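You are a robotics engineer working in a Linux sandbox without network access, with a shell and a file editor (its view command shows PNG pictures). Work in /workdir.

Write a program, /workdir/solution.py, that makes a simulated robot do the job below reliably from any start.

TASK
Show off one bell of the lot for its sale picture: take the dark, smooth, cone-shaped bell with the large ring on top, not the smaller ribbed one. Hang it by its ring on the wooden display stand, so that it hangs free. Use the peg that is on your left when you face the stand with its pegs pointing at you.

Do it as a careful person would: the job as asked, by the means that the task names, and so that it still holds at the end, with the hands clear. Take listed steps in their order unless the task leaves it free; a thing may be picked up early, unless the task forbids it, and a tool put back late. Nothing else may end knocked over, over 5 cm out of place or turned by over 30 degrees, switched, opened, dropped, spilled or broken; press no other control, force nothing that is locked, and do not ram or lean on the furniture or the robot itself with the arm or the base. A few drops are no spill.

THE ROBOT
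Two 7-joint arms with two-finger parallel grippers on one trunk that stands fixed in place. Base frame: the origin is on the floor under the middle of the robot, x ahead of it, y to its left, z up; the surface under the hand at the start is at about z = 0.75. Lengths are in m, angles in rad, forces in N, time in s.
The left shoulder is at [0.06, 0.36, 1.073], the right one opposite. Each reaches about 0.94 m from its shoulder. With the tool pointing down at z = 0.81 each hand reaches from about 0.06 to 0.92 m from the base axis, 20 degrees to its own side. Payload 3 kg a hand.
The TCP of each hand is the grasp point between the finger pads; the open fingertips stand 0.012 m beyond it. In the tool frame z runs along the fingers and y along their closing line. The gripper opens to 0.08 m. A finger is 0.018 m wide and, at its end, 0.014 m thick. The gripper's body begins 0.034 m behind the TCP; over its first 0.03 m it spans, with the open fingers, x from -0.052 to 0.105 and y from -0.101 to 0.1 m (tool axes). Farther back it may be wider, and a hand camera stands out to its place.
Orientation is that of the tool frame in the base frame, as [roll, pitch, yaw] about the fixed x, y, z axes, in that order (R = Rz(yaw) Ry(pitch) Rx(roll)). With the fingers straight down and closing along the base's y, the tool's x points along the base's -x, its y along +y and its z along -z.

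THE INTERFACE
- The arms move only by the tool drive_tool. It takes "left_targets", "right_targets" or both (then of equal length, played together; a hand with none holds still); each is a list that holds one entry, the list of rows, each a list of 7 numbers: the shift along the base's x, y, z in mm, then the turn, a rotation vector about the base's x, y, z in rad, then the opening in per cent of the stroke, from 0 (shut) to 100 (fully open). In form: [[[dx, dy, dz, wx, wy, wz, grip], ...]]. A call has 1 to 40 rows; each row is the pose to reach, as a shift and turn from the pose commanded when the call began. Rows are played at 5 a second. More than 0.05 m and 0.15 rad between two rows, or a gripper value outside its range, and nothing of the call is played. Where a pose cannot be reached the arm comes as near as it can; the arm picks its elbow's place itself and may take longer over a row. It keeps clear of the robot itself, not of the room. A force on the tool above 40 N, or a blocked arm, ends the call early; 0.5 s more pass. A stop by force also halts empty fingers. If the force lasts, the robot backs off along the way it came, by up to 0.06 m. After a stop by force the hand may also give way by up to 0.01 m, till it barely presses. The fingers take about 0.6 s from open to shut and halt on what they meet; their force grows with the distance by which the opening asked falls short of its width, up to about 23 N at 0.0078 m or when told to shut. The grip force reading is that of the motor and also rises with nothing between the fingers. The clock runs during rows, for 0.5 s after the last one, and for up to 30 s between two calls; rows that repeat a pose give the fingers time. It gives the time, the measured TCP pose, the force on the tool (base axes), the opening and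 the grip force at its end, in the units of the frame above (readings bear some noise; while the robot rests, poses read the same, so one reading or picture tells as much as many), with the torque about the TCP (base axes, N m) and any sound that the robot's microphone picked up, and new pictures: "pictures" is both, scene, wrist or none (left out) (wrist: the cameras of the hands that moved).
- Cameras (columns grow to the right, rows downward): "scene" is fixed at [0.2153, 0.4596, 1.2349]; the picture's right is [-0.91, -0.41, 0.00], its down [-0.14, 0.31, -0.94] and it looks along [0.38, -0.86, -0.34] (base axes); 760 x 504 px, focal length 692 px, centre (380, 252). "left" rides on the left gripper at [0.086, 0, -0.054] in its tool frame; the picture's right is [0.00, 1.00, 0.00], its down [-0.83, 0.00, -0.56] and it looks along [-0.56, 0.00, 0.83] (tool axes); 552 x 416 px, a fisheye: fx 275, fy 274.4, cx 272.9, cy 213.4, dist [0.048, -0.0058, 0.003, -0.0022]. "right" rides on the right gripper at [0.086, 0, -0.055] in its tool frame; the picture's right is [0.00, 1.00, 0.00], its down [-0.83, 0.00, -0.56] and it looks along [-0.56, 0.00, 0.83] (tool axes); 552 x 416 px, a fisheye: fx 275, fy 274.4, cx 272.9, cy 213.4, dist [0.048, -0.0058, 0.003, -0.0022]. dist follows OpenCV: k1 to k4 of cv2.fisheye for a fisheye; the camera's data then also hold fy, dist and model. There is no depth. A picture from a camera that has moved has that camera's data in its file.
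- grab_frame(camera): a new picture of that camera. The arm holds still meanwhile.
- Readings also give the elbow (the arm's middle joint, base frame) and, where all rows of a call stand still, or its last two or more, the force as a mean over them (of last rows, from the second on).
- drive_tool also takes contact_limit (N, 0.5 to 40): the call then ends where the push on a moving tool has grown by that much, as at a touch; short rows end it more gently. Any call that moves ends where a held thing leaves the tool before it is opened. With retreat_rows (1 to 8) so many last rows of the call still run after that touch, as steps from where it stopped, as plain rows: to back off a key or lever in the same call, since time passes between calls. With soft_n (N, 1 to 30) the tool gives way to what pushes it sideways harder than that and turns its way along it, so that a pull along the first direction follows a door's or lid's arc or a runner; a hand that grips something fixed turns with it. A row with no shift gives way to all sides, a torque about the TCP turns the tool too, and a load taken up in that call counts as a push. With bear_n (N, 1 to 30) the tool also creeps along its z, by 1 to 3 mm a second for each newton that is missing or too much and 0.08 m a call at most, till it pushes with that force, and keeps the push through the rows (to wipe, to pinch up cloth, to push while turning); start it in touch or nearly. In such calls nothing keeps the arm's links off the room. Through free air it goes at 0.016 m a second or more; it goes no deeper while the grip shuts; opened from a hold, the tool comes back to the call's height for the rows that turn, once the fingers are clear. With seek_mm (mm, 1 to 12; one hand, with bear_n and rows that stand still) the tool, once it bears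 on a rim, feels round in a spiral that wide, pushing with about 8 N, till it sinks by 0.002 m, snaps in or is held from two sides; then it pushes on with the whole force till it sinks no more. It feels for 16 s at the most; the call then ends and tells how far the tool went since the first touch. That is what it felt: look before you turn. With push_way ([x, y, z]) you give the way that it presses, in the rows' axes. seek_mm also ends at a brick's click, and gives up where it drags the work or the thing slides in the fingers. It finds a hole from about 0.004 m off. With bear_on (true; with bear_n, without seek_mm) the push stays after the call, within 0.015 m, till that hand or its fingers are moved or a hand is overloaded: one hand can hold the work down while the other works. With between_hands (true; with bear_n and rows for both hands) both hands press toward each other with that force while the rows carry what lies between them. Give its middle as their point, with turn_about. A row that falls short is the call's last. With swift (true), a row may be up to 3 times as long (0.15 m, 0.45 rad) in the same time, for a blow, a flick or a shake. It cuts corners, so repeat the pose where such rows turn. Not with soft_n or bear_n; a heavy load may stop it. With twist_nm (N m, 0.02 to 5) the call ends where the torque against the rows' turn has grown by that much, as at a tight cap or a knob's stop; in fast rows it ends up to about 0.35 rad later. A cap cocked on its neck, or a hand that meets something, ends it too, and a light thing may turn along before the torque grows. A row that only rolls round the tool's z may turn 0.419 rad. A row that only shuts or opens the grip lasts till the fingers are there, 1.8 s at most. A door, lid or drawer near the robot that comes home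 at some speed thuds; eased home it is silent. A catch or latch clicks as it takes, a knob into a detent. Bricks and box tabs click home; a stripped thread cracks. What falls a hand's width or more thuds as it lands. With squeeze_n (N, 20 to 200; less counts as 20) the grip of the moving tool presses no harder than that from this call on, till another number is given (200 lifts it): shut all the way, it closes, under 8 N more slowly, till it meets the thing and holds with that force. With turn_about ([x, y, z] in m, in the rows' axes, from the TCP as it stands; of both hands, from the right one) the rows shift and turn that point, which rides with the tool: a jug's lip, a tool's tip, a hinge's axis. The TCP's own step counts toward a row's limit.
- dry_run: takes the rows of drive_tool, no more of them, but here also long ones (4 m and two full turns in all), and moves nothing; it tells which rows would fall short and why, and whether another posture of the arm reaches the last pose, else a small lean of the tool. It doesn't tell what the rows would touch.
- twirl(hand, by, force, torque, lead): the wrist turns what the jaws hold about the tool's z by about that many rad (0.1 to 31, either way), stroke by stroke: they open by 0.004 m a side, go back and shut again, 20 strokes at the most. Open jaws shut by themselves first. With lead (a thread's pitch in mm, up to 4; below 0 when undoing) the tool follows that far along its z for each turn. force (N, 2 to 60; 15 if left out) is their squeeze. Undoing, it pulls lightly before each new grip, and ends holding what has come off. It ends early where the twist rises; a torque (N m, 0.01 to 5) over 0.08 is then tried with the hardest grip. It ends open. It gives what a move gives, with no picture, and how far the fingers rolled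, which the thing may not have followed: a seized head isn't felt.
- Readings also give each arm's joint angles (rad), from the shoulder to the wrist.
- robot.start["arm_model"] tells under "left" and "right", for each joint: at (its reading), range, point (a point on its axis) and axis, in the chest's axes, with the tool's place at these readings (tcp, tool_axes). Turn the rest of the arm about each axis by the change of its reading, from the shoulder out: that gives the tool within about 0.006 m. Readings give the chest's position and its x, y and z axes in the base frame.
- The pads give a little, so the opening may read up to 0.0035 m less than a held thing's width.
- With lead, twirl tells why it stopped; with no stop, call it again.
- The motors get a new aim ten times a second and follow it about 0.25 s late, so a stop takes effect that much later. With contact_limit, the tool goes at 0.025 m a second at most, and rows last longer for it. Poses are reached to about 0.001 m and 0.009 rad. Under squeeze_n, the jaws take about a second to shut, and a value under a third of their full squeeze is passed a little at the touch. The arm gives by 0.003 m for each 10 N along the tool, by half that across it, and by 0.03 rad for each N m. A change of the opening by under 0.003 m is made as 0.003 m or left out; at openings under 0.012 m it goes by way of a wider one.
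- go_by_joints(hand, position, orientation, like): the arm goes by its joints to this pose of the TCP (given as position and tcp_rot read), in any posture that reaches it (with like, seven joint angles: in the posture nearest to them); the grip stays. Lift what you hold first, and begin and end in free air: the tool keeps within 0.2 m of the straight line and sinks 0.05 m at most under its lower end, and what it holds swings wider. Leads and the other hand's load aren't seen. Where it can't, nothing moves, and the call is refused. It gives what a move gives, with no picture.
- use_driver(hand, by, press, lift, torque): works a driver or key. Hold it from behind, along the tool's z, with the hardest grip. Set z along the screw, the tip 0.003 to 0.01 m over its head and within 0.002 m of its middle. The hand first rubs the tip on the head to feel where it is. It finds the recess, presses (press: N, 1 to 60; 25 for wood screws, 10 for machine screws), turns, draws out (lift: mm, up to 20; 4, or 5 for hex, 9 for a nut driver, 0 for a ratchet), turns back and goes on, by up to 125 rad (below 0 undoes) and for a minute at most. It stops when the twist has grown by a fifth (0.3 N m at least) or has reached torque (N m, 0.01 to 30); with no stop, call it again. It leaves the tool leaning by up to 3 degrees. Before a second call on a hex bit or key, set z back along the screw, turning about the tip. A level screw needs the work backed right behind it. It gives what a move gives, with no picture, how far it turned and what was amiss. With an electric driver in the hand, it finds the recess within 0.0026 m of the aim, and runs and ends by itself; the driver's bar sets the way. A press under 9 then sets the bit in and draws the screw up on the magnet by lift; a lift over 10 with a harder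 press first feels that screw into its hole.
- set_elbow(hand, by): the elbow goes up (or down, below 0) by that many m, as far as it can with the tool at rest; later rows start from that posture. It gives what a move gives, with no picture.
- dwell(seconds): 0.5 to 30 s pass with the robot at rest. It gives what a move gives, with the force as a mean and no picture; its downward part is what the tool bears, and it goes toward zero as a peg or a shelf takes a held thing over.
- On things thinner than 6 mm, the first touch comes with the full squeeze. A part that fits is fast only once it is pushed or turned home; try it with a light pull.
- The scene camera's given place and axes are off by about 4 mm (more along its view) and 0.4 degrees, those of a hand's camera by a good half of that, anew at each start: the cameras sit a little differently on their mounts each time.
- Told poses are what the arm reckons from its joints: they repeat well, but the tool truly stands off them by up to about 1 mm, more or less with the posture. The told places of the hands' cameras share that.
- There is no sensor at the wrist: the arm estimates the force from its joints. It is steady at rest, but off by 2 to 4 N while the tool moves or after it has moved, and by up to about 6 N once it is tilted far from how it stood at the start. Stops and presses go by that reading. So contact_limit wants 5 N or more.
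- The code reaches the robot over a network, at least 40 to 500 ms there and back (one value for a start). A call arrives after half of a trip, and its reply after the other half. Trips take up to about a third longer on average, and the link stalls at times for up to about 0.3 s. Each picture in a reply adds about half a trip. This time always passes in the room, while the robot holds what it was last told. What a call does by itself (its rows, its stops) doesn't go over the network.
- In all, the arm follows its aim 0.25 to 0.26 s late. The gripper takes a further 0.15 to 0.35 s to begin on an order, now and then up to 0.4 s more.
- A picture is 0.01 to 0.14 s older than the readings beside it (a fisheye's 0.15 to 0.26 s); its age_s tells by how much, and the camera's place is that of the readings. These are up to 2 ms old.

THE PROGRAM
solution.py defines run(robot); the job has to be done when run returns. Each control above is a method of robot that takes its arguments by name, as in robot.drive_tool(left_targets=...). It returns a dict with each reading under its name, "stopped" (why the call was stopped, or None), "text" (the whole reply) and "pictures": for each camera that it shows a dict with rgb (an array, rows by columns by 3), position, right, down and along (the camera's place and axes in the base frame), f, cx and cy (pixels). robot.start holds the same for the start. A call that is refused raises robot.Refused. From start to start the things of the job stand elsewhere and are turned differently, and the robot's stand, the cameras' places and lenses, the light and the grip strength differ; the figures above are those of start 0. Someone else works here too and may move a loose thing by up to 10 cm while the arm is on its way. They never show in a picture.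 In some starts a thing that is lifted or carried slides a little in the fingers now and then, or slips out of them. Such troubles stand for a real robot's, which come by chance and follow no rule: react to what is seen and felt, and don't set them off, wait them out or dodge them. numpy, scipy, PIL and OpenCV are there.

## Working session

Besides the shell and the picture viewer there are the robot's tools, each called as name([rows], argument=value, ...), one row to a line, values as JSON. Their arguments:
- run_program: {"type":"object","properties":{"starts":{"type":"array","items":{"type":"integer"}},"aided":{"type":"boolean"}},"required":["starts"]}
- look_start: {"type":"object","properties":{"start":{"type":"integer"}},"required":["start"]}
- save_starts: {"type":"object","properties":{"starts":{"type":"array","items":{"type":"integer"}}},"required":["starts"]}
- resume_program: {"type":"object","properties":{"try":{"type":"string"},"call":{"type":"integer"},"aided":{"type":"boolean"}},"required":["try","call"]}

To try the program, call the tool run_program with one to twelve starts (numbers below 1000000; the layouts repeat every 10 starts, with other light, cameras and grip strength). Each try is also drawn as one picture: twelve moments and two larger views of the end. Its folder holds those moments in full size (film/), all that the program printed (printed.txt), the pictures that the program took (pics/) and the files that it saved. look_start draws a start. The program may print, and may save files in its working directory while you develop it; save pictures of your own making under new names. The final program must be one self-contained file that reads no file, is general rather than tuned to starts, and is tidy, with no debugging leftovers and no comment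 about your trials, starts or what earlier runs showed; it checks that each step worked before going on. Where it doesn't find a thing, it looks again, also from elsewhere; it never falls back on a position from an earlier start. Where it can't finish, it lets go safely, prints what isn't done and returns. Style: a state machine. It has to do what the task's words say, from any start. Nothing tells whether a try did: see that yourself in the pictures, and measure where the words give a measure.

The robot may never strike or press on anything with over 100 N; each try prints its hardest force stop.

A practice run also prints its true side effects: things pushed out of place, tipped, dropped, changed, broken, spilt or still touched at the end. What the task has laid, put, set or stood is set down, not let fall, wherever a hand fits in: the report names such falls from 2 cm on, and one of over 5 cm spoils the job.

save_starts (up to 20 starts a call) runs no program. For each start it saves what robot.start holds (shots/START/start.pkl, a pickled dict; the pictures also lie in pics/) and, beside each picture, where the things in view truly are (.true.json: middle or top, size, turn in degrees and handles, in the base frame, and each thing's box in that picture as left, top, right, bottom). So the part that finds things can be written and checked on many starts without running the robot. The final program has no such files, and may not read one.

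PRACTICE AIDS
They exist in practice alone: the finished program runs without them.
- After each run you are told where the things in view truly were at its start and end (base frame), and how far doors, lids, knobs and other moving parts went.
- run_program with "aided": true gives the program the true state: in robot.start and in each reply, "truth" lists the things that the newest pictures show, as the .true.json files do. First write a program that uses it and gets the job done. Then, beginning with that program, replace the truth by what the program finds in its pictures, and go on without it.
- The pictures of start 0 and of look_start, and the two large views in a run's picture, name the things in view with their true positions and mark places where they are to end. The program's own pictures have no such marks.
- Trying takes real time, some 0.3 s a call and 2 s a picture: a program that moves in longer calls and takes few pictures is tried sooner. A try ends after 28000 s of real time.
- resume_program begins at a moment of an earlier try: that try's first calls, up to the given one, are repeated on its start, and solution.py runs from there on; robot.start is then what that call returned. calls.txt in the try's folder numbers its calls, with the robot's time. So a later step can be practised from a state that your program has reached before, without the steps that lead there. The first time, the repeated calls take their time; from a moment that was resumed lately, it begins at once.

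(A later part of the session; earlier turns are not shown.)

```bash
cd /workdir; cat parts/70_plan.py
```

```text
# ---------------------------------------------------------------- planning

class Grip(Enum):
    """Ways to take the bell: the opening beforehand, and the least and most width when held."""

    RING_EDGES = 0.036, 0.0105, 0.017     # leaves the hole free
    RING_FACES = 0.026, LEAST_HELD_WIDTH, 0.017
    RIM = 0.046, 0.018, 0.034

    def __init__(self, opening, least, most):
        self.opening, self.least, self.most = opening, least, most


class Goal(Enum):
    """What a grasp is for: the peg, or a clear spot from which a better grasp can be had."""

    HANG, STAND, LIE = auto(), auto(), auto()


Move = namedtuple("Move", "cost tool entry")    # to the pose tool, by way of the pose entry
Grasp = namedtuple("Grasp", "cost arm grip move goal")

PEG_FRONT = -0.036    # depths of the ring along the peg, from its tip
PEG_SEAT = 0.024
CARRY_STEP = 0.035    # from row to row
CARRY_MARGIN = 0.008  # above the table and all on it
RING_PLAY = BELL.RING_RADIUS - BELL.WIRE_RADIUS - STAND.PEG_RADIUS


def box_points(boxes, spacing, faces=1):
    """Points that lie on at least so many faces of one of the boxes."""
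    clouds = []
    for low, high in boxes:
        steps = [np.linspace(a, b, math.ceil((b - a) / spacing) + 1) for a, b in zip(low, high)]
        grid = np.stack(np.meshgrid(*steps), -1).reshape(-1, 3)
        clouds.append(grid[((grid == low) | (grid == high)).sum(1) >= faces])
    return np.vstack(clouds)


@functools.cache
def finger_points(width):
    return box_points(finger_boxes(width), 0.005)


BODY_POINTS = box_points(np.vstack([PALM_BOXES, FITTING_BOXES]), 0.012)
BODY_EDGES = box_points(np.vstack([PALM_BOXES, FITTING_BOXES]), 0.017, faces=2)


def hand_points(width, held=None):
    """Points on the whole hand, and on the bell that it holds."""
    bell = [] if held is None else [held.apply(BELL.points[::23])]
    return np.vstack([BODY_POINTS, finger_points(width)[::3]] + bell)


def square_cost(value, scale):
    return (value / scale) ** 2


def lean_of(tool):
    return math.degrees(angle_between(tool.R[:, 2], -Z))


def is_upright(bell):
    return bell.R[2, 2] > math.cos(math.radians(40))


def pinch(point, closing, down, pitch, roll, beyond, aside=0.0):
    """The tool pose whose fingertips reach by beyond past point; pitch and roll are in degrees."""
    R = np.array([np.cross(closing, down), closing, down]).T
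    R = R @ turn(math.radians(roll) * X) @ turn(math.radians(pitch) * Y)
    return Pose(point + R @ [aside, 0, beyond - FINGERTIP], R)


def ring_pinches(bell):
    """(cost, grip, tool pose) for a standing bell. A rolled finger must stay short of the cone."""
    ring, down = bell.apply(BELL.RING_MIDDLE), -bell.R[:, 2]
    edge_on = [(0, 0.014), (0, 0.009), (12, 0.013), (-12, 0.013), (22, 0.009), (-22, 0.009), (30, 0.007), (-30, 0.007)]
    face_on = [(0, 0.008), (12, 0.007), (-12, 0.007)]
    turns = [(Grip.RING_EDGES, a, square_cost(a, 16), edge_on) for a in (0, -8, 8, -16, 16)]
    turns += [(Grip.RING_FACES, 90 + a, square_cost(a, 70), face_on) for a in range(-60, 61, 15)]
    for (grip, yaw, cost, rolls), flip, pitch in itertools.product(turns, (1, -1), range(-30, 51, 5)):
        closing = flip * bell.R @ turn(math.radians(yaw) * Z) @ Y
        for roll, beyond in rolls:
            extra = square_cost(pitch, 50) + square_cost(roll, 40) + 60 * (0.014 - beyond)
            yield cost + extra, grip, pinch(ring, closing, down, pitch, roll, beyond)


def tip_pinches(bell, bearing):
    """(cost, grip, tool pose) for a standing bell that only the tips of a strongly leaning hand get at."""
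    ring, side = bell.apply(BELL.RING_MIDDLE), turn(bearing * Z) @ Y
    holds = [(0.006, 0.0)] + list(itertools.product((0.002, -0.001), (0.0, 0.004, -0.004)))
    ways = np.radians([0, -15, 15, -30, 30, -50, 50, -80, 80, -130, 130, 180])
    for way, lean, yaw in itertools.product(ways, np.radians(range(26, 57, 6)), np.radians(range(0, 360, 15))):
        R = tool_axes(bearing + yaw, -lean * turn(way * Z) @ side)
        twist = math.acos(min(1, abs(R[:, 1] @ bell.R[:, 0])))
        cost = square_cost(R[2, 1], 0.5) + square_cost(lean, 1.0) + square_cost(twist, 1.5)
        for beyond, aside in holds:
            shallow = (0.008 - beyond) * (100 + 100 * twist) + 50 * abs(aside)
            yield cost + shallow, Grip.RING_FACES, Pose(ring + R @ [aside, 0, beyond - FINGERTIP], R)


def rim_pinch(bell, flip, skew, pitch, beyond, aside):
    """A level pinch across the rim of a lying bell; the more askew, the more it takes of the cone."""
    closing = flip * turn(math.radians(skew) * Z) @ unit(np.cross(Z, bell.R[:, 2]))
    point = bell.apply(BELL.RIM_MIDDLE + abs(skew) / 10000 * Z)
    return pinch(point, closing, -Z, pitch, 0, beyond, aside)


def rim_pinches(bell, skews):
    """(cost, grip, tool pose) for a lying bell."""
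    holds = [(0.0115, 0.0), (0.009, 0.0), (0.007, 0.0), (0.007, 0.003), (0.007, -0.003), (0.005, 0.0)]
    for flip, skew, pitch, (beyond, aside) in itertools.product((1, -1), skews, range(-27, 55, 3), holds):
        cost = square_cost(skew, 45) + square_cost(pitch, 120) + square_cost(0.0115 - beyond, 0.008) + 30 * abs(aside)
        yield cost, Grip.RIM, rim_pinch(bell, flip, skew, pitch, beyond, aside)


def face_on(held):
    """How a held bell sits once the fingers have turned its ring flat against them."""
    hole = held.R[:, 0] * math.copysign(1, held.R[1, 0])
    return held.turned(unit(np.cross(hole, Y)) * angle_between(hole, Y), held.apply(BELL.RING_MIDDLE))


def at_peg(stand, axes, held, depth):
    """The tool pose with these axes that puts the held bell's ring at that depth on the peg."""
    return Pose(stand.apply(STAND.peg_point(depth)) - axes @ held.apply(BELL.RING_MIDDLE), axes)


def cheapest(options, complete):
    """The cheapest of what complete makes of the options; it only adds to their costs, or gives None."""
    best = None
    for option in sorted(options, key=lambda option: option[0]):
        if option[0] >= (best.cost if best else np.inf):
            break
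        result = complete(*option)
        if result and (not best or result.cost < best.cost):
            best = result
    return best


def resample(corners, lengths, count):
    """So many evenly spaced points on each of the polylines, whose sides have these lengths."""
    ends = np.cumsum(lengths, axis=1)[:, None]
    passed = ramp(np.linspace(0, 1, count)[:, None] * ends[..., -1:], ends - lengths[:, None], ends + 1e-9)
    return corners[:, :1] + passed @ np.diff(corners, axis=1)


def breed(middle, spread, cost, rounds=40, brood=120):
    """Seek arrays about middle for which cost is low, by varying the best ever less. Gives the best of some rounds."""
    chance = np.random.default_rng(0)
    best, costs, winners = middle[None], cost(middle[None]), []
    for scale in np.geomspace(1.2, 0.08, rounds):
        change = chance.normal(size=(brood, *middle.shape)) * (chance.random((brood, *middle.shape)) < 0.4)
        young = best[chance.integers(len(best), size=brood)] + scale * spread * change
        best, costs = np.vstack([best, young]), np.r_[costs, cost(young)]
        order = np.argsort(costs)[:brood // 8]
        best, costs = best[order], costs[order]
        winners.append(best[0])
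    return winners[::-4]


class Planner:
    """Chooses grasps, poses and routes that keep the hand and the arm clear of all else."""

    DETOUR_COST = 2.0     # of having to set the bell down and take it again
    LEAST_LINK_GAP = 0.007

    def __init__(self, arms, table):
        self.arms, self.table = arms, table

    def stand_gap(self, points):
        points = self.table.stand.local(points)
        gaps, near = np.ones(points.shape[:-1]), np.hypot(points[..., 0], points[..., 1]) < 0.17
        gaps[near] = distance_to_boxes(points[near], STAND.SOLIDS)
        return gaps.min(-1)

    def crowding(self, tool, width):
        """A cost for how near the hand comes to things; infinite where it would run into one."""
        body, fingers = tool.apply(BODY_POINTS), tool.apply(finger_points(width))
        if self.table.above(body, 0).min() < 0 or body[:, 2].min() < TABLE_Z + 0.004:
            return np.inf
        brushing = np.mean(self.table.above(fingers, 0) < 0)
        if brushing > 0.2 or fingers[:, 2].min() < TABLE_Z + 0.0015:
            return np.inf
        body_gap = self.stand_gap(body)
        if body_gap < 0.005 or self.stand_gap(fingers) < 0.0015:
            return np.inf
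        near = sum(ramp(self.table.above(body, aside).min(), 0.012, 0) for aside in (0.008, 0.012, 0.016))
        grazing = ramp(self.table.above(body, 0.004).min(), 0.005, -0.003)
        return 25 * brushing + 0.2 * near + 2.5 * grazing + square_cost(max(0, 0.016 - body_gap), 0.01)

    def link_gap(self, arm, joints):
        """How near the arm's links come to anything in each of these postures."""
        balls = arm.links(joints.reshape(-1, 7))
        below = np.minimum(self.table.above(balls, arm.LINK_RADIUS) + 0.01, balls[..., 2] - TABLE_Z).min(1)
        return np.minimum(self.stand_gap(balls), below).reshape(joints.shape[:-1]) - arm.LINK_RADIUS

    def reachable(self, arm, options):
        """The options that are of finite cost, and whose tool pose the arm reaches with its links clear."""
        options = [option for option in options if option[0] < np.inf]
        if not options:
            return []
        joints, reached = arm.solve([option[-1] for option in options])
        return list(itertools.compress(options, reached & (self.link_gap(arm, joints) > self.LEAST_LINK_GAP)))

    def passage(self, arm, corners, width):
        """The cost of the tightest place as the hand goes from corner to corner, and from the last one up."""
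        corners = corners + [corners[-1].shifted(max(0, FREE_Z - corners[-1].p[2]) * Z)]
        path = corners[:1] + polyline(corners, 0.02)
        cost = max(self.crowding(pose, width) for pose in path)
        if cost == np.inf:
            return cost
        joints, reached = arm.solve(path)
        gap = self.link_gap(arm, joints).min()
        return cost + ramp(gap, 0.025, 0.005) if reached.all() and gap > self.LEAST_LINK_GAP else np.inf

    def way_in(self, arm, cost, tool, width):
        """A Move down to tool with the fingers at width, or None; cost covers the pose itself."""
        closing, back, best = tool.R[:, 1], -tool.R[:, 2], None
        for way in (0.07 * unit(Z - closing[2] * closing), 0.07 * back, 0.15 * back):
            extra = self.passage(arm, [tool, tool.shifted(way)], width) - self.crowding(tool, width)
            if cost + extra < (best.cost if best else np.inf):
                best = Move(cost + extra, tool, tool.shifted(way))
            if extra < 0.1:
                break
        return best

    def grasp(self, bell, shunned):
        """The best Grasp of the bell by either arm, or None; it keeps off the shunned tool poses."""
        if not is_upright(bell):
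            righting = [(cost + self.resting(tool.inverse() @ bell, grip, Goal.STAND)[0], grip, tool)
                        for cost, grip, tool in rim_pinches(bell, [0]) if tool.R[:, 2] @ bell.R[:, 2] < 0.05]
            return self.best_of(bell, shunned, righting, Goal.STAND, rim_pinches(bell, range(-42, 43, 14)), Goal.LIE)
        pinches = list(ring_pinches(bell))
        in_sight = [(cost, grip, tool) for cost, grip, tool in pinches
                    if grip is Grip.RING_EDGES and tool.R[:, 0] @ bell.R[:, 2] < 0.52]
        best = self.best_of(bell, shunned, in_sight, Goal.HANG, pinches, Goal.STAND)
        if best is None or best.cost > 4.5:
            bearing = min(self.arms, key=lambda arm: arm.span(bell.p)).bearing(bell.p)
            best = self.best_of(bell, shunned, in_sight, Goal.HANG, [*pinches, *tip_pinches(bell, bearing)], Goal.STAND)
        return best

    def best_of(self, bell, shunned, direct, direct_goal, detours, detour_goal):
        """The best Grasp by one of the pinches that lead straight on, or by one of those that need a detour."""
        ways = {direct_goal: direct, detour_goal: [(cost + self.DETOUR_COST, *rest) for cost, *rest in detours]}
        options = []
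        for goal, pinches in ways.items():
            for cost, grip, tool in pinches:
                cost += self.crowding(tool, grip.opening) + sum(
                    np.abs(tool.p - other.p).max() < 0.015 and np.abs(tool.R - other.R).max() < 0.2 for other in shunned)
                options.append((cost, grip, goal, tool))
        sequels = {}

        def complete(cost, arm, grip, goal, tool):
            move, held = self.way_in(arm, cost, tool, grip.opening), tool.inverse() @ bell
            held = face_on(held) if grip is Grip.RING_FACES else held
            key = arm, goal, tuple(np.round(held.R[:, 2], 2))
            if move and key not in sequels:
                sequels[key] = self.hang(arm, held) if goal is Goal.HANG else self.set_down(arm, held, grip, tool, goal)
            if not (move and sequels[key]):
                return None
            roll = np.ptp(arm.solve([tool, sequels[key].tool])[0][:, 6])
            return Grasp(move.cost + (goal is Goal.HANG) * (sequels[key].cost + 0.1 * roll), arm, grip, move, goal)

        return cheapest([(cost + arm.effort(bell.p), arm, *rest)
                         for arm in self.arms for cost, *rest in self.reachable(arm, options)], complete)

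    def hang(self, arm, held):
        """A Move that threads the held bell onto the peg and can be left upward, or None."""
        stand, options = self.table.stand, []
        for side, tilt, swing, roll in itertools.product((1, -1), (0, -12, 12, -24, 24), (0, -15, 15), (0, -12, 12)):
            bell = stand.R @ turn(np.radians([tilt, roll, swing])) @ turn(side * math.pi / 2 * Z)
            tool = at_peg(stand, bell @ held.R.T, held, PEG_SEAT)
            camera_behind = tool.R[:, 0] @ stand.R[:, 1] > 0
            cost = square_cost(tilt, 35) + square_cost(swing, 15) + square_cost(roll, 25) + 0.5 * camera_behind
            cost += square_cost(lean_of(tool), 90) + self.crowding(tool.shifted(-0.003 * Z), Grip.RING_EDGES.opening)
            options.append((cost, tool))

        def complete(cost, tool):
            front = at_peg(stand, tool.R, held, PEG_FRONT)
            cost += max(self.passage(arm, [tool], Grip.RING_EDGES.opening), self.passage(arm, [tool, front], 0.014))
            return Move(cost, tool, front) if cost < np.inf else None

        return cheapest(self.reachable(arm, options), complete)

    @staticmethod
    def resting(held, grip, goal):
        """A cost, and the tool pose that sets the held bell down at the origin as the goal asks.

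        Where the hand is in the way of standing it up fully, the bell is let go
        leaning a little, and rights itself.
        """
        if goal is Goal.STAND:
            hinge, aim = unit(np.cross(held.R.T @ -Z, Z)), 0
            frames = [turn(tilt * hinge) @ held.R.T for tilt in np.radians(np.arange(0, 39, 2))]
        else:
            aim = BELL.LYING_TILT
            frames = [tool_axes(0, pitch * Y) for pitch in np.radians(np.arange(-30, 61, 3))]
        best = np.inf, None
        for R in frames:
            bell = Pose(R=R) @ held
            bell_low = bell.p[2] + (BELL.points @ bell.R[2]).min()
            low = min(bell_low - 0.0005, (finger_points(grip.opening) @ R[2]).min() - 0.002,
                      (BODY_POINTS @ R[2]).min() - 0.0045)
            cost = square_cost(angle_between(bell.R[:, 2], Z) - aim, 0.8) + square_cost(bell_low - low, 0.006)
            if bell_low - low < 0.005 and cost < best[0]:
                best = cost, Pose([-bell.p[0], -bell.p[1], -low], R)
        return best

    def clear_spots(self, arm, near):
        """Roomy places on the table within easy reach, with their costs; the best first."""
        spots, room = self.table.grid[::8, ::8].reshape(-1, 3), self.table.room[::8, ::8].ravel()
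        room = np.minimum(room, distance_to_boxes(self.table.stand.local(spots), STAND.BOXES) - 0.06)
        peg = self.table.stand.apply(STAND.PEG_TIP)
        hanger = min(self.arms, key=lambda other: other.span(peg))
        cost = 0.5 * np.linalg.norm(spots - near, axis=1) + ramp(room, 0.13, 0.03)
        for user in (arm, hanger):
            cost += 10 * np.maximum(0, np.abs(user.span(spots) - 0.55) - 0.14)
        order = [k for k in np.argsort(cost) if room[k] > 0.04]
        return [(cost[k], spots[k]) for k in order[:12]]

    def set_down(self, arm, held, grip, tool, goal):
        """A Move from tool that leaves the held bell standing or lying on a clear spot, or None."""
        rest = self.resting(held, grip, goal)[1]
        if rest is None:
            return None
        unturned = yaw_and_lean(tool.R)[0] - yaw_and_lean(rest.R)[0]
        options = []
        for cost, spot in self.clear_spots(arm, tool.p):
            for spin in np.radians(np.arange(-150, 181, 30)):
                pose = Pose(spot, turn((unturned + spin) * Z)) @ rest
                options.append((cost + 0.05 * abs(spin) + self.crowding(pose, grip.opening), pose))

        def complete(cost, pose):
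            useful = goal is Goal.STAND or self.can_be_righted(pose @ held)
            return self.way_in(arm, cost, pose, grip.opening) if useful else None

        return cheapest(self.reachable(arm, options), complete)

    def can_be_righted(self, bell):
        """Whether a hand can get at a lying bell from the side of its mouth."""
        tools = rim_pinch(bell, 1, 0, 45, 0.007, 0), rim_pinch(bell, -1, 0, -24, 0.007, 0)
        return any(self.passage(arm, [tool], Grip.RIM.opening) < 0.5 for arm in self.arms for tool in tools)

    def clear_height(self, tool, points, margin, aside):
        """The least height of the tool at which the points clear all within aside of them by the margin."""
        return tool.p[2] + margin - self.table.above(tool.apply(points), aside, everything=True).min()

    def hover_height(self, arm, tool):
        """The least height at which the hand and the arm can stay over a place."""
        height = self.clear_height(tool, hand_points(arm.opening), 0.025, 0.02)
        for height in np.arange(max(height, tool.p[2]), FREE_Z, 0.02):
            if self.link_gap(arm, arm.solve([Pose([*tool.p[:2], height], tool.R)])[0]).min() > 0.02:
                return height
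        return FREE_Z

    def under_stand(self, tool, points):
        """Whether the bar or a peg is in the way of rising straight up."""
        return min(self.stand_gap(tool.apply(points) + rise * Z) for rise in np.arange(0.005, 0.2, 0.005)) < 0.003

    def can_follow(self, arm, path, gap=LEAST_LINK_GAP):
        """Whether the arm, from the posture that it has, keeps its links clear along the path."""
        places, frames = places_and_frames(path)
        joints, strain = arm.predict(places[None], frames[None], 12)
        least = min(gap, self.link_gap(arm, arm.joints) - 0.002)
        return strain[0] == 0 and self.link_gap(arm, joints).min() > least

    @staticmethod
    def plain_tracks(start, goal, spin):
        """Ways from start to goal: straight, or bent in the middle."""
        direct = line(start, goal, 0.02, spin)
        yield [start] + direct
        for aside, angle in itertools.product((0.08, 0.18), np.radians(np.arange(0, 360, 45))):
            via = direct[(len(direct) - 1) // 2].shifted(aside * turn(angle * Z) @ X)
            yield [start] + line(start, via, 0.02, spin / 2) + line(via, goal, 0.02, spin / 2)

    def fall_harm(self, arm, places, heights, tilts):
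        """How bad it would be if the bell fell from these heights, with its axis so far off the vertical.

        It is worse near things, near the table's edge and at the end of the arm's reach.
        """
        room, inland = self.table.at(self.table.room, places), self.table.at(self.table.inland, places)
        bounce = ramp(heights, 0.005, 0.06) * (0.3 + ramp(room / (0.03 + heights), 1, 0))
        harm = 0.12 + bounce + 0.2 * ramp(tilts, 0.1, 0.9) ** 2
        return harm * (1 + 3 * ramp(arm.span(places), 0.7, 0.85)) + 3 * ramp(inland / (0.05 + heights), 1, 0)

    def low_tracks(self, arm, goal, held, spin):
        """Ways on which a fall of the held bell would do least harm, found by breeding their corners.

        A corner holds the tool's place, its yaw and its lean.
        """
        start = arm.pose
        bell = held.apply(BELL.points[::47])
        rig = np.float32(np.vstack([bell, box_points(finger_boxes(arm.opening), 0.03), BODY_EDGES]))

        def harm(corners):
            rows = np.linalg.norm(np.diff(corners, axis=1) / np.repeat([CARRY_STEP, TURN_STEP], 3), axis=2)
            track = resample(corners, rows, 61)
            places, frames = track[..., :3], tool_axes(track[..., 3], track[..., [4, 5, 5]] * [1, 1, 0])
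            points = np.float32(places[:, :, None]) + rig @ np.float32(frames).swapaxes(2, 3)
            clear = np.hstack([self.table.above(points[:, :3], 0.004, everything=True).min(2),
                               self.table.above(points[:, 3:], 0.012, everything=True).min(2)])
            lift = np.maximum(0, CARRY_MARGIN - clear)
            lift[:, [0, -1]] = 0
            places[..., 2] += lift
            rows = np.hypot(rows.sum(1, keepdims=True) / 60, np.diff(lift) / CARRY_STEP)
            harms = self.fall_harm(arm, points[:, :, 0], lift + points[:, :, :len(bell), 2].min(2) - TABLE_Z,
                                   np.arccos(np.clip(frames[..., 2, :] @ held.R[:, 2], -1, 1)))
            joints, strain = arm.predict(places[:, 3::3], frames[:, 3::3], 2)
            strain += 10 * np.maximum(0, 0.02 - self.link_gap(arm, joints)).sum(1)
            return (rows * (harms[:, 1:] + harms[:, :-1]) / 2).sum(1) + 20 * strain

        (yaw, lean), last_lean = yaw_and_lean(start.R), yaw_and_lean(goal.R)[1]
        straight = np.linspace(np.r_[start.p, yaw, lean[:2]], np.r_[goal.p, yaw + spin, last_lean[:2]], 7)
        straight[1:-1, 2] = start.p[2]
        spread = np.outer([0, 0.5, 0.8, 1, 1, 0.7, 0], [0.1, 0.1, 0.02, 0.8, 0.25, 0.25])
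        for corners in breed(straight, spread, harm):
            poses = [Pose(corner[:3], tool_axes(corner[3], [*corner[4:], 0])) for corner in corners]
            yield [start] + [pose for a, b, angle in zip(poses, poses[1:], np.diff(corners[:, 3]))
                             for pose in line(a, b, 0.012, angle)]

    def route(self, arm, goal, held=None):
        """Poses that take the hand over all things to goal, or None.

        A held bell is kept low and away from other things, so that a fall does little harm.
        """
        start, carrying = arm.pose, held is not None
        points = hand_points(arm.opening, held)
        spin = wrap(yaw_and_lean(goal.R)[0] - yaw_and_lean(start.R)[0], arm.spin_to(goal))
        tracks = [*self.plain_tracks(start, goal, spin), *(self.low_tracks(arm, goal, held, spin) if carrying else ())]
        routes = []
        for track in tracks:
            margins = [(CARRY_MARGIN, min(0.004 * k, 0.008)) if carrying else (0.02, 0.016) for k in range(len(track))]
            need = [self.clear_height(pose, points, *margin) for pose, margin in zip(track, margins)]
            need = np.maximum(ndimage.maximum_filter1d(need, 3), [pose.p[2] for pose in track])
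            if need.max() > FREE_Z + 0.1:
                continue
            steps = np.arange(len(track))
            heights = (need - 0.025 * np.abs(steps - steps[:, None])).max(1)
            for extra in (0, 0.03, 0.08):
                path = [start] + [Pose([*pose.p[:2], z + extra], pose.R) for pose, z in zip(track, heights)] + [goal]
                routes.append((self.route_cost(arm, path, held) + 30 * extra, path))
        for _, path in sorted(routes, key=lambda route: route[0]):
            path = respaced(path, CARRY_STEP if carrying else 0.04)
            if self.can_follow(arm, path):
                return path
        return None

    def route_cost(self, arm, path, held):
        rows = rows_between(path, CARRY_STEP)
        if held is None:
            return 0.03 * rows.sum()
        bells = np.array([(pose @ held).apply(BELL.points[::23]) for pose in path])
        tilts = np.array([angle_between(pose.R @ held.R[:, 2], Z) for pose in path])
        harms = self.fall_harm(arm, bells.mean(1), np.maximum(0, bells[..., 2].min(1) - TABLE_Z), tilts)
        return rows @ (harms[1:] + harms[:-1]) / 2
```

```bash
cd /workdir; cat parts/80_job.py
```

```text
# ------------------------------------------------------------ state machine

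class State(Enum):
    SURVEY = auto()      # find the stand
    SEARCH = auto()      # find the bell
    PLAN = auto()        # choose how to take it
    GRASP = auto()
    CARRY = auto()       # to the front of the peg
    THREAD = auto()
    RELEASE = auto()
    VERIFY = auto()      # see that it hangs
    SET_DOWN = auto()    # on a clear spot, to take it again in a better way
    RECOVER = auto()     # after a slip or a stop
    DONE = auto()
    GIVE_UP = auto()


class Job:
    """Each state is a method that does one step, checks it and names the next state."""

    MOST_STEPS = 250
    MOST_SETBACKS = 5    # in a row, without the bell having been lifted
    SURE = 0.70          # scores of fits: enough to know a thing by, and to follow a known one
    PLAUSIBLE = 0.45
    GLIMPSED = 0.28
    # Tool poses for overviews by the left arm, as x, y, z and yaw; the right arm mirrors them.
    OVERVIEWS = ([(0.36, 0.42, 1.12, 0.1), (0.36, 0.08, 1.12, -0.2), (0.64, -0.02, 1.06, -0.2), (0.70, 0.34, 1.06, -0.3)],
                 [(0.62, 0.45, 1.06, -1.4), (0.74, 0.12, 1.06, 1.2), (0.50, 0.00, 1.08, -1.3), (0.42, 0.25, 1.08, -2.6)])

    def __init__(self, robot):
        self.robot = robot
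        readings = dict(robot.start)
        self.arms = [Arm(robot, side, readings) for side in ("left", "right")]
        self.views = []          # those that the map is carved from
        self.fresh = []          # those taken since the bell last moved
        self.stand = None
        self.bell = None         # where it was last seen
        self.planner = None
        self.grasp = None
        self.held = None         # the bell's pose in the tool frame
        self.hang = None
        self.way_out = None      # a pose from which the hand can rise, while it is close among things
        self.shunned = []
        self.setbacks = 0
        self.trouble = "too many attempts"

    def run(self):
        steps = {State.SURVEY: self.survey, State.SEARCH: self.search, State.PLAN: self.plan,
                 State.GRASP: self.take, State.CARRY: self.carry, State.THREAD: self.thread,
                 State.RELEASE: self.release, State.VERIFY: self.verify, State.SET_DOWN: self.set_down,
                 State.RECOVER: self.recover}
        state = State.SURVEY
        for _ in range(self.MOST_STEPS):
            if state not in steps or self.setbacks >= self.MOST_SETBACKS:
                break
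            try:
                state = steps[state]()
            except Dropped:
                state = State.RECOVER
            except (Blocked, self.robot.Refused) as stop:
                state = self.setback(str(stop), State.RECOVER)
        self.finish(state is State.DONE)

    def setback(self, trouble, state):
        self.trouble = trouble
        self.setbacks += 1
        return state

    # ---- getting about

    def travel(self, goal):
        """Take the working hand to goal, over whatever is on the table."""
        arm = self.arm
        if self.planner is None:
            if arm.pose.p[2] < FREE_Z - 0.01:
                arm.move(Pose([*arm.pose.p[:2], FREE_Z], arm.pose.R))
            arm.move(goal)    # all poses that are used before there is a map lie above FREE_Z
            return
        if self.held is not None and self.planner.under_stand(arm.pose, hand_points(arm.opening, self.held)):
            self.withdraw()
        path = self.planner.route(arm, goal, self.held)
        if path is None:
            arm.raise_elbow()
            path = self.planner.route(arm, goal, self.held)
        if path is None:
            raise Blocked("there is no clear way for the arm")
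        self.way_out = None
        arm.follow(path)

    def straighten(self):
        """Give the empty working arm the elbow-up posture that the plans count on."""
        if self.arm.twisted:
            self.travel(self.arm.rest)
            self.arm.untwist()
        self.arm.raise_elbow()

    def make_way(self, pose):
        """Before a short move among things, see that the arm's links will stay clear of them."""
        path = line(self.arm.pose, pose, 0.02)
        if not self.planner.can_follow(self.arm, path, 0.025):
            self.arm.raise_elbow()
            if not self.planner.can_follow(self.arm, path, 0.003):
                raise Blocked("the arm would touch something")

    def withdraw(self):
        if self.way_out is not None:
            way_out, self.way_out = self.way_out, None
            self.arm.move(way_out, 0.015)

    def use(self, arm):
        """Make arm the working one, with the other at rest and its own camera calibrated."""
        if arm is not self.arm:
            self.travel(self.arm.rest)
            self.arm = arm
        if self.stand is not None and not arm.calibrated:
            self.calibrate()

    def look_from(self, poses):
        """Take a picture from each of the poses that can be got to."""
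        views = []
        self.straighten()
        for pose in itertools.compress(poses, self.arm.solve(poses)[1]):
            if self.planner is None or self.planner.route(self.arm, pose) is not None:
                self.travel(pose)
                views.append(self.arm.look())
        self.views = self.views[-24:] + views
        self.fresh = self.fresh[-8:] + views
        return views

    def overview(self, number):
        sign = self.arm.sign
        return self.look_from([Pose([x, sign * y, z], tool_axes(sign * yaw)) for x, y, z, yaw in self.OVERVIEWS[number]])

    def look_round(self, point, height, turns, back=0.0):
        """Look down at point from several sides, from height or as much higher as the things there need."""
        arm, poses = self.arm, []
        for yaw in arm.bearing(point) + np.array(turns):
            place = np.r_[point[:2], height] - back * turn(yaw * Z) @ X
            place += (np.clip(arm.span(place), 0.37, 0.775) - arm.span(place)) * turn(arm.bearing(place) * Z) @ X
            pose = Pose(place, tool_axes(yaw))
            if self.planner is not None:
                pose.p[2] = max(height, self.planner.hover_height(arm, pose))
            poses.append(pose)
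        return self.look_from(poses)

    def look_from_above(self, point):
        """Look straight down from both sides of point, with the hand leaning outward under its camera."""
        bearing = self.arm.bearing(point)
        out, side = turn(bearing * Z).T[:2]
        axes = tool_axes(bearing + math.pi, -0.6 * side)
        self.look_from([Pose(np.r_[point[:2], 1.0] - 0.03 * out + way * side, axes) for way in (-0.1, 0.1)])

    def look_from_low(self, point):
        self.look_round(point, TABLE_Z + 0.13, (2.4, 0.8, -0.8, -2.4), back=0.05)

    def remap(self, bell=None):
        self.planner = Planner(self.arms, TableMap(self.views, self.stand, bell))

    # ---- the stand

    def calibrate(self):
        """Fit the stand, and with it the mount of the working hand's camera."""
        earlier = [view for view in self.fresh if view.mount is self.arm.mount]
        views = self.look_round(self.stand.p, FREE_Z, (-1.3, 0, 1.3), back=0.06)
        rough = find_stand(views)
        if rough is not None:
            before = self.arm.mount.copy()
            level = Pose([*rough.pose.p[:2], TABLE_Z], turn(math.atan2(rough.pose.R[1, 0], rough.pose.R[0, 0]) * Z))
            fit = fit_pose(STAND, level, views + earlier, [0.01, 0.01, 0.0004, 0.001, 0.001, 0.1], (12, 8, 5, 3, 2, 2),
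                           calibrate=not self.arm.calibrated)
            if stand_support(fit) > self.SURE and peg_support(fit.pose, views) > self.PLAUSIBLE:
                self.stand, self.arm.calibrated = fit.pose, True
                self.remap()
                return
            self.arm.mount[:] = before
        self.stand = self.planner = None
        raise Blocked("the stand with its pegs could not be made out")

    def survey(self):
        for arm in self.arms:
            self.arm = arm
            self.travel(arm.rest)
        self.fresh = []
        for number, arm in itertools.product(range(len(self.OVERVIEWS)), self.arms[::-1 if self.setbacks % 2 else 1]):
            self.use(arm)
            self.overview(number)
            fit = find_stand(self.fresh)
            if fit is not None and stand_support(fit) > self.PLAUSIBLE:
                self.stand = fit.pose
                self.calibrate()
                return State.SEARCH
        return self.setback("the display stand was not found", State.SURVEY)

    def stand_in(self, view):
        """The stand as this view from nearby shows it, or None if it is not where it was."""
        def hidden(_, points):
            bell = view.tool @ self.held
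            return BELL.blocks(bell.local(view.camera.p), bell.local(points))

        fit = fit_pose(STAND, self.stand, [view], [0.003, 0.003, 0.001, 0.003, 0.003, 0.02], (8, 5, 3, 2),
                       hidden if self.held is not None else None)
        return fit.pose if stand_support(fit) > self.PLAUSIBLE else None

    # ---- the bell

    def inspect(self, spot):
        """Look closely at what may be the bell, with the arm that is better placed. Gives its pose, or None."""
        self.use(min(self.arms, key=lambda arm: arm.effort(spot) - 0.15 * (arm is self.arm)))
        views = self.look_round(spot, TABLE_Z + 0.15, (1.5, 0, -1.5))
        if len(views) < 3:
            views += self.look_round(spot, TABLE_Z + 0.15, (2.5, -2.5))
        spot = np.r_[spot[:2], floor_under(spot, self.stand)]
        fit = bell_at(spot, views, self.stand)
        if fit is None or not is_dark(fit.pose.apply(BELL.BODY_MIDDLE), views):
            return None
        if bell_score(fit) < 0.85 and len(views) >= 3:
            fit = max(fit, propped_bell_at(spot, views, self.stand), key=bell_score)
        # Seen from the side the cone will do, for the ring may lie on something dark.
        sure = bell_score(fit) > self.SURE or not is_upright(fit.pose) and fit.support[BELL.CONE] > 0.78
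        return fit.pose if sure else None

    def candidates(self, least):
        """Places within reach that may hold the bell; better matches and those near its last place first."""
        rated = []
        for spot in dark_spots(self.fresh, self.planner.table):
            fit = bell_at(spot, self.fresh, self.stand) if min(arm.span(spot) for arm in self.arms) < 0.93 else None
            if fit is not None:
                nearness = 0 if self.bell is None else ramp(np.linalg.norm((spot - self.bell.p)[:2]), 0.25, 0.08)
                rated.append((bell_score(fit) + 0.2 * nearness, fit.pose.apply(BELL.BODY_MIDDLE)))
        return [spot for merit, spot in sorted(rated, key=lambda entry: -entry[0]) if merit > least]

    def search_rounds(self):
        """Look from ever more places; after each look, tell how good a match is worth a closer one."""
        if not self.fresh and self.bell is not None:
            self.look_round(self.bell.p, FREE_Z, (1.0, -1.0), back=0.05)
        yield 0.72
        arms = sorted(self.arms, key=lambda arm: arm is not self.arm)
        for number, least in enumerate((0.62, self.PLAUSIBLE)):
            for arm in arms:
                self.use(arm)
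                self.overview(number)
                yield least

    def search(self):
        others = []
        for least in self.search_rounds():
            spots = [spot for spot in self.candidates(least)
                     if all(np.linalg.norm(spot - other) > 0.012 for other in others)]
            for spot in spots[:3]:
                bell = self.inspect(spot)
                if bell is not None:
                    self.bell = bell
                    return State.PLAN
                others.append(spot)
            if self.hanging_bell(self.fresh) is not None:
                return State.VERIFY
        self.fresh = []
        return self.setback("the bell with the large ring was not found", State.SEARCH)

    def plan(self):
        """Choose a grasp. Where there seems to be little room, more views show how much there truly is."""
        for easy, more_views in ((2.0, self.look_from_above), (3.5, self.look_from_low), (np.inf, None)):
            self.remap(self.bell)
            self.grasp = self.planner.grasp(self.bell, self.shunned)
            if more_views is None or self.grasp is not None and self.grasp.cost < easy:
                break
            more_views(self.bell.p)
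        if self.grasp is not None:
            return State.GRASP
        self.fresh = []
        return self.setback("the hand cannot get at the bell", State.SEARCH)

    def bell_in_hand(self, view):
        """The held bell's pose in the tool frame, allowing for a slide or a twist in the fingers; or None."""
        bell, tool = view.tool @ self.held, view.tool
        guesses = [bell.turned(swing * tool.R[:, 1], tool.p).shifted(-slide * Z)
                   for slide in (0, 0.004, 0.008) for swing in (0, -0.25, 0.25)]
        if self.grasp.grip is Grip.RIM:
            guesses += [bell.turned(twist * tool.R[:, 2], tool.p) for twist in (-0.5, -0.25, 0.25, 0.5)]
        best = None
        for guess in guesses:
            fit = fit_pose(BELL, guess, [view], [0.003] * 3 + [0.15] * 3, (9, 6, 4, 3, 2))
            best = max(best or fit, fit, key=held_score)
            if held_score(best) > 0.9:
                break
        return tool.inverse() @ best.pose if held_score(best) > self.PLAUSIBLE else None

    def check_hold(self):
        """Measure how the bell sits in the fingers. Gives the view, and whether the hold is good."""
        view, grip = self.arm.look(), self.grasp.grip
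        held = self.bell_in_hand(view)
        if held is None and judge(BELL, view.tool @ self.held, [view]).seen[BELL.CONE] < 30:
            held = self.held    # the fingers hide it, so their width alone tells
        if held is not None:
            self.held = held
        return view, held is not None and grip.least < self.arm.width < grip.most

    def take(self):
        """Come down in steps, following the bell in the pictures, then grip it and check the hold."""
        _, arm, grip, move, _ = self.grasp
        self.use(arm)
        arm.opening = grip.opening
        self.straighten()
        self.travel(move.entry)
        self.fresh = []
        self.shunned.append(move.tool)
        self.make_way(move.tool)
        self.way_out = move.entry
        bell, tool, way = self.bell, move.tool, move.entry.p - move.tool.p
        for distance in (np.linalg.norm(way), 0.03, 0.012, 0.0):
            arm.move(tool.shifted(distance * unit(way)), 0.01, contact_limit=10)
            fit = fit_pose(BELL, bell, [arm.look()], [0.002, 0.002, 0.0005, 0.02, 0.02, 0.08], (8, 5, 3, 2),
                           behind_stand(self.stand))
            shift = fit.pose.apply(BELL.BODY_MIDDLE) - self.bell.apply(BELL.BODY_MIDDLE)
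            if held_score(fit) < self.GLIMPSED or np.linalg.norm(shift) > 0.005:
                self.withdraw()
                return self.setback("the bell was not where it had been seen", State.SEARCH)
            if held_score(fit) > self.PLAUSIBLE:
                bell, tool = fit.pose, move.tool.shifted(shift * [1, 1, 0])
        arm.close_fingers()
        self.held = arm.pose.inverse() @ bell
        self.held.p[1] -= self.held.apply(BELL.RIM_MIDDLE if grip is Grip.RIM else BELL.RING_MIDDLE)[1]
        if grip is not Grip.RIM and arm.width < Grip.RING_EDGES.least:
            self.held = face_on(self.held)
            self.grasp = self.grasp._replace(grip=Grip.RING_FACES, goal=Goal.STAND)
        if not (arm.gripping and self.check_hold()[1]):
            self.let_go(grip.opening)
            self.withdraw()
            return self.setback("the fingers did not get a good hold of the bell", State.SEARCH)
        arm.holding = True
        self.shunned.pop()
        self.setbacks = 0
        return State.CARRY if self.grasp.goal is Goal.HANG else State.SET_DOWN

    def set_down(self):
        arm, grip = self.arm, self.grasp.grip
        goals = [Goal.LIE] if self.grasp.goal is Goal.LIE else [Goal.STAND, Goal.LIE]
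        for _ in range(3):
            moves = (self.planner.set_down(arm, self.held, grip, arm.pose, goal) for goal in goals)
            move = next(filter(None, moves), None)
            if move is None:
                raise Blocked("there is no clear spot to set the bell down on")
            planned = self.held
            self.travel(move.tool.shifted(0.016 * unit(move.entry.p - move.tool.p)))
            self.check_hold()
            if np.linalg.norm(self.held.apply(BELL.BODY_MIDDLE) - planned.apply(BELL.BODY_MIDDLE)) < 0.002:
                break
        self.make_way(move.tool)
        self.way_out = move.entry
        with contextlib.suppress(Blocked):    # a touch on the table ends the way down
            arm.move(move.tool, 0.005, contact_limit=7)
        self.let_go(grip.opening)
        self.withdraw()
        return State.SEARCH

    def let_go(self, opening):
        if self.held is not None:
            self.bell, self.held, self.fresh = self.arm.pose @ self.held, None, []
        self.arm.set_fingers(opening)

    # ---- the peg

    def peg_miss(self, bell):
        """The depth of the bell's ring along the peg, and how far the ring's middle is off the peg's axis."""
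        along = unit(STAND.PEG_ROOT - STAND.PEG_TIP)
        ring = self.stand.local(bell.apply(BELL.RING_MIDDLE)) - STAND.PEG_TIP
        return ring @ along, ring - (ring @ along) * along

    def carry(self):
        for _ in range(4):
            self.hang = self.planner.hang(self.arm, self.held)
            if self.hang is None:
                break
            planned = self.held
            self.travel(self.hang.entry)
            view, good = self.check_hold()
            stand = self.stand_in(view)
            if stand is None:
                self.calibrate()
                continue
            self.stand = stand
            if not good:
                break
            if np.abs(self.held.R - planned.R).max() < 0.2:
                return State.THREAD
        return self.setback("the ring could not be lined up with the peg", State.SET_DOWN)

    def thread(self):
        """Put the ring over the peg's tip, see that it is on, then slide it along and lower it."""
        arm = self.arm
        aimed, over_tip, seated = (at_peg(self.stand, self.hang.tool.R, self.held, depth)
                                   for depth in (-0.018, 0.010, PEG_SEAT))
        self.make_way(seated)
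        self.way_out = arm.pose
        arm.follow(polyline([arm.pose, aimed, over_tip], 0.0075))
        view, good = self.check_hold()
        stand, miss = self.stand_in(view), self.peg_miss(arm.pose @ self.held)[1]
        if not good or stand is None or np.linalg.norm(stand.p - self.stand.p) > 0.004 or np.linalg.norm(miss) > 0.0042:
            self.withdraw()
            return self.setback("the peg did not go through the ring", State.CARRY)
        seated = at_peg(self.stand, self.hang.tool.R, self.held, PEG_SEAT)
        self.way_out = arm.pose.shifted(0.055 * Z)
        arm.follow(polyline([arm.pose, seated, seated.shifted((0.001 - RING_PLAY) * Z)], 0.005))
        return State.RELEASE

    def release(self):
        self.way_out = self.arm.pose.shifted(0.055 * Z)
        self.let_go(0.022)
        self.arm.set_fingers(Grip.RING_EDGES.opening)
        self.withdraw()
        return State.VERIFY

    def hanging_bell(self, views):
        """The Fit of a bell that hangs by its ring on the left peg in these views, or None."""
        hidden = behind_stand(self.stand)
        views = views_of(self.stand.apply(STAND.peg_point(PEG_SEAT) - 0.025 * Z), views, hidden, 3)
        if not views:
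            return None
        start = self.stand.apply(STAND.PEG_TIP) - RING_PLAY * Z - BELL.RING_MIDDLE
        poses = [Pose(start, self.stand.R @ turn((math.pi / 2 + swing) * Z)) for swing in (0, -0.5, 0.5)]
        shifts = (STAND.peg_point(np.arange(0, 0.047, 0.002)) - STAND.PEG_TIP) @ self.stand.R.T
        fit = max((fit_pose(BELL, pose, views, [0.002] * 3 + [0.1, 0.1, 0.3], (5, 3, 2), hidden)
                   for pose in match_outline(poses, shifts, views)), key=held_score)
        depth, miss = self.peg_miss(fit.pose)
        on_peg = depth > 0.001 and np.linalg.norm(miss + RING_PLAY * Z) < 0.004 and is_upright(fit.pose)
        return fit if on_peg and held_score(fit) > 0.55 else None

    def verify(self):
        self.arm.wait(2.0)
        if self.hanging_bell([self.arm.look()]) is not None:
            return State.DONE
        self.calibrate()
        peg = self.stand.apply(STAND.peg_point(PEG_SEAT))
        front = wrap(math.atan2(self.stand.R[1, 1], self.stand.R[0, 1]) - self.arm.bearing(peg))
        views = self.look_round(peg, peg[2] + 0.06, front + np.array([-0.9, 0, 0.9]))
        return State.DONE if self.hanging_bell(views) is not None else State.SEARCH

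    # ---- when things go wrong

    def recover(self):
        arm = self.arm
        arm.wait(1.0)
        if self.held is not None and arm.gripping:
            arm.holding = True
            self.withdraw()
            self.check_hold()
            return State.SET_DOWN
        at_the_peg = self.held is not None and np.linalg.norm(self.peg_miss(arm.pose @ self.held)[1]) < 0.01
        self.let_go(min(STROKE, arm.width + 0.01))
        self.withdraw()
        arm.opening = max(arm.opening, Grip.RING_EDGES.opening)
        self.fresh = []
        return State.SURVEY if self.stand is None else State.VERIFY if at_the_peg else State.SEARCH

    def finish(self, done):
        """Leave the hand empty and clear of everything, and tell how it went."""
        for step in (self.withdraw, self.lay_aside, lambda: self.travel(self.arm.rest)):
            with contextlib.suppress(Blocked, Dropped, self.robot.Refused):
                step()
        print("The bell hangs by its ring on the left peg." if done
              else f"Not done: the bell does not hang on the left peg, because {self.trouble}.")

    def lay_aside(self):
        if self.held is not None:
            self.set_down()


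def run(robot):
    Job(robot).run()
```

```bash
cd /workdir; cat /tmp/a2.py; echo; cat dev/hooks.py | head -80; tail -25 runs/025_start41/calls.txt | cut -c1-200; cat runs/025_start41/printed.txt | tail -5
```

```text
import sys; sys.path.insert(0,'/workdir/dev')
from util import *
np.set_printoptions(precision=2,suppress=True,linewidth=200)
C=pickle.load(open(f'/workdir/runs/{sys.argv[1]}/calls.pkl','rb')); R=dict(C[0][2])
for k,(n,kw,rep) in enumerate(C):
    if isinstance(rep,tuple): continue
    R.update(rep)
    if int(sys.argv[2])<=k<=int(sys.argv[3]) and n!='grab_frame':
        s='left' if ('left_targets' in kw or kw.get('hand')=='left') else 'right'
        print(k,n[:5],s[0],'t%.1f'%R['time_s'],np.round(R[s+'_position'],3).tolist(),np.array(R[s+'_tcp_rot']),np.array(R[s+'_joint angles']),np.array(R[s+'_elbow']),'w',R[s+'_grip_width'])



# ===== dev hooks (not part of the final program) =====
import pickle as _pickle, time as _time
_LOG=[]
def log(*a):
    with open('log.txt','a') as f: print(*a,file=f)
class _Rec:
    def __init__(s,r): s._r=r; s.start=r.start; s.Refused=r.Refused; s.n=0; s.calls=[('start',{},s._strip(r.start))]; s.truth={}; s._t(r.start)
    def _t(s,rep):
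        for t in rep.get('truth',[]) or []: s.truth[t['name']]=t
    def _strip(s,rep):
        d=dict(rep); d['pictures']={k:{a:b for a,b in v.items() if a!='rgb'} for k,v in (rep.get('pictures') or {}).items()}; return d
    def __getattr__(s,name):
        def f(**kw):
            s.n+=1
            try: rep=getattr(s._r,name)(**kw)
            except s._r.Refused as e:
                s.calls.append((name,kw,('refused',str(e)))); log('  [%d] REFUSED'%s.n,name,e); raise
            s.calls.append((name,kw,s._strip(rep))); s._t(rep)
            if rep.get('stopped'): log('  [%d] STOP'%s.n,rep['stopped'])
            return rep
        return f
_run=run
def run(robot):
    global REC
    REC=_Rec(robot); np.set_printoptions(precision=4,suppress=True,linewidth=200)
    try: _run(REC)
    finally: _pickle.dump(REC.calls,open('calls.pkl','wb'))
285 656.6 s drive_tool
286 656.7 s grab_frame
287 662.3 s drive_tool
288 665.7 s drive_tool
289 665.8 s grab_frame
290 669.7 s drive_tool
291 669.8 s grab_frame
292 673.5 s drive_tool
293 673.6 s grab_frame
294 677.7 s drive_tool
295 680.4 s drive_tool
296 680.5 s grab_frame
297 684.3 s drive_tool
298 684.4 s grab_frame
299 688.1 s drive_tool
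300 688.2 s grab_frame
301 696.8 s drive_tool
302 699.2 s set_elbow
303 701.8 s dwell
304 703.6 s drive_tool
305 705.5 s set_elbow
306 708.0 s dwell
307 709.8 s drive_tool
308 711.7 s set_elbow
309 714.5 s set_elbow
Not done: the bell does not hang on the left peg, because there is no clear way for the arm.
```

```bash
cd /workdir; ls runs/025_start41 | head -20; python /tmp/a2.py 025_start41 170 182 | cut -c1-220; python /tmp/a2.py 025_start41 290 309 | cut -c1-220
```

```text
calls.pkl
calls.txt
film
film.png
log.txt
pics
printed.txt
solution.py
171 drive r t388.7 [0.755, -0.243, 1.06] [ 3.14 -0.01  2.92] [ 0.17  0.51 -0.01  1.37  0.01  1.26  0.39] [ 0.28 -0.32  1.31] w 0.0801
172 drive r t391.3 [0.74, -0.12, 1.06] [-3.14 -0.    1.94] [ 0.41  0.58 -0.11  1.27  0.07  1.29  1.5 ] [ 0.28 -0.27  1.29] w 0.0801
174 drive r t395.5 [0.642, -0.042, 1.073] [-3.14  0.   -2.71] [ 0.36  0.36  0.17  1.58 -0.07  1.2   0.11] [ 0.23 -0.28  1.34] w 0.0801
175 drive r t397.9 [0.5, -0.0, 1.08] [-3.14 -0.   -1.84] [ 0.37  0.06  0.32  1.98 -0.02  1.11 -0.6 ] [ 0.14 -0.3   1.38] w 0.0801
177 drive r t401.9 [0.42, -0.25, 1.08] [ 3.13 -0.   -0.54] [ 0.33 -0.54 -0.03  2.58 -0.02  1.1  -2.28] [-0.03 -0.39  1.39] w 0.0801
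179 drive r t409.3 [0.23, 0.262, 1.038] [ 3.14  0.01 -0.29] [ 0.83  0.36  0.54  1.72 -0.2   1.11 -1.42] [ 0.15 -0.2   1.34] w 0.0801
180 dwell r t410.9 [0.23, 0.262, 1.038] [ 3.14  0.01 -0.29] [ 0.83  0.36  0.54  1.72 -0.2   1.11 -1.42] [ 0.15 -0.2   1.34] w 0.0801
181 drive r t412.7 [0.23, 0.262, 1.038] [ 3.14  0.01 -0.29] [ 0.83  0.36  0.54  1.72 -0.2   1.11 -1.42] [ 0.15 -0.2   1.34] w 0.0801
182 set_e r t413.6 [0.23, 0.262, 1.038] [ 3.14  0.01 -0.29] [ 0.83  0.36  0.54  1.72 -0.2   1.11 -1.42] [ 0.15 -0.2   1.34] w 0.0801
290 drive l t669.7 [0.802, 0.582, 1.027] [ 3.14  0.   -2.85] [-0.27  0.86 -0.03  0.87  0.02  1.41 -0.01] [0.34 0.44 1.22] w 0.0364
292 drive l t673.5 [0.802, 0.583, 1.027] [-3.14  0.    1.94] [-0.38  0.88  0.17  0.85 -0.13  1.42 -1.45] [0.34 0.46 1.21] w 0.0364
294 drive l t677.7 [0.821, 0.396, 1.002] [ 3.14  0.   -2.72] [-0.03  0.79 -0.03  1.07  0.02  1.29  0.37] [0.34 0.37 1.24] w 0.0364
295 drive l t680.4 [0.831, 0.283, 0.9] [-3.14  0.   -1.74] [ 0.2   0.94 -0.16  1.07  0.15  1.13  1.44] [0.36 0.31 1.19] w 0.0364
297 drive l t684.3 [0.832, 0.284, 0.9] [ 3.14 -0.    3.04] [ 0.06  0.95  0.07  1.05 -0.06  1.15  0.02] [0.36 0.34 1.19] w 0.0364
299 drive l t688.1 [0.831, 0.284, 0.9] [-3.14 -0.    1.55] [-0.07  0.96  0.29  1.06 -0.27  1.16 -1.39] [0.36 0.36 1.19] w 0.0364
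301 drive l t696.8 [0.36, 0.449, 1.12] [ 3.14  0.01 -3.14] [-0.45 -0.81  0.13  2.65  0.1   1.29 -0.39] [-0.09  0.28  1.35] w 0.0364
302 set_e r t699.2 [0.36, -0.45, 1.12] [-3.14  0.    3.14] [ 2.44  0.84 -2.81  2.63  0.25  1.33 -0.53] [-0.06 -0.22  1.34] w 0.0801
303 dwell r t701.8 [0.36, -0.449, 1.12] [-3.14  0.    3.14] [ 2.44  0.84 -2.81  2.63  0.25  1.33 -0.54] [-0.06 -0.22  1.34] w 0.0801
304 drive r t703.6 [0.36, -0.449, 1.12] [-3.14  0.    3.14] [ 2.44  0.84 -2.81  2.63  0.25  1.33 -0.54] [-0.06 -0.22  1.34] w 0.0801
305 set_e r t705.5 [0.36, -0.449, 1.12] [-3.14  0.    3.14] [ 2.44  0.84 -2.81  2.63  0.25  1.33 -0.54] [-0.06 -0.22  1.34] w 0.0801
306 dwell r t708.0 [0.36, -0.449, 1.12] [-3.14  0.    3.14] [ 2.44  0.84 -2.81  2.63  0.25  1.33 -0.54] [-0.06 -0.22  1.34] w 0.0801
307 drive r t709.8 [0.36, -0.449, 1.12] [-3.14  0.    3.14] [ 2.44  0.84 -2.81  2.63  0.25  1.33 -0.54] [-0.06 -0.22  1.34] w 0.0801
308 set_e r t711.7 [0.36, -0.449, 1.12] [-3.14  0.    3.14] [ 2.44  0.84 -2.81  2.63  0.25  1.33 -0.54] [-0.06 -0.22  1.34] w 0.0801
309 set_e r t714.5 [0.36, -0.449, 1.12] [-3.14  0.    3.14] [ 2.44  0.84 -2.81  2.63  0.25  1.33 -0.54] [-0.06 -0.22  1.34] w 0.0801
```

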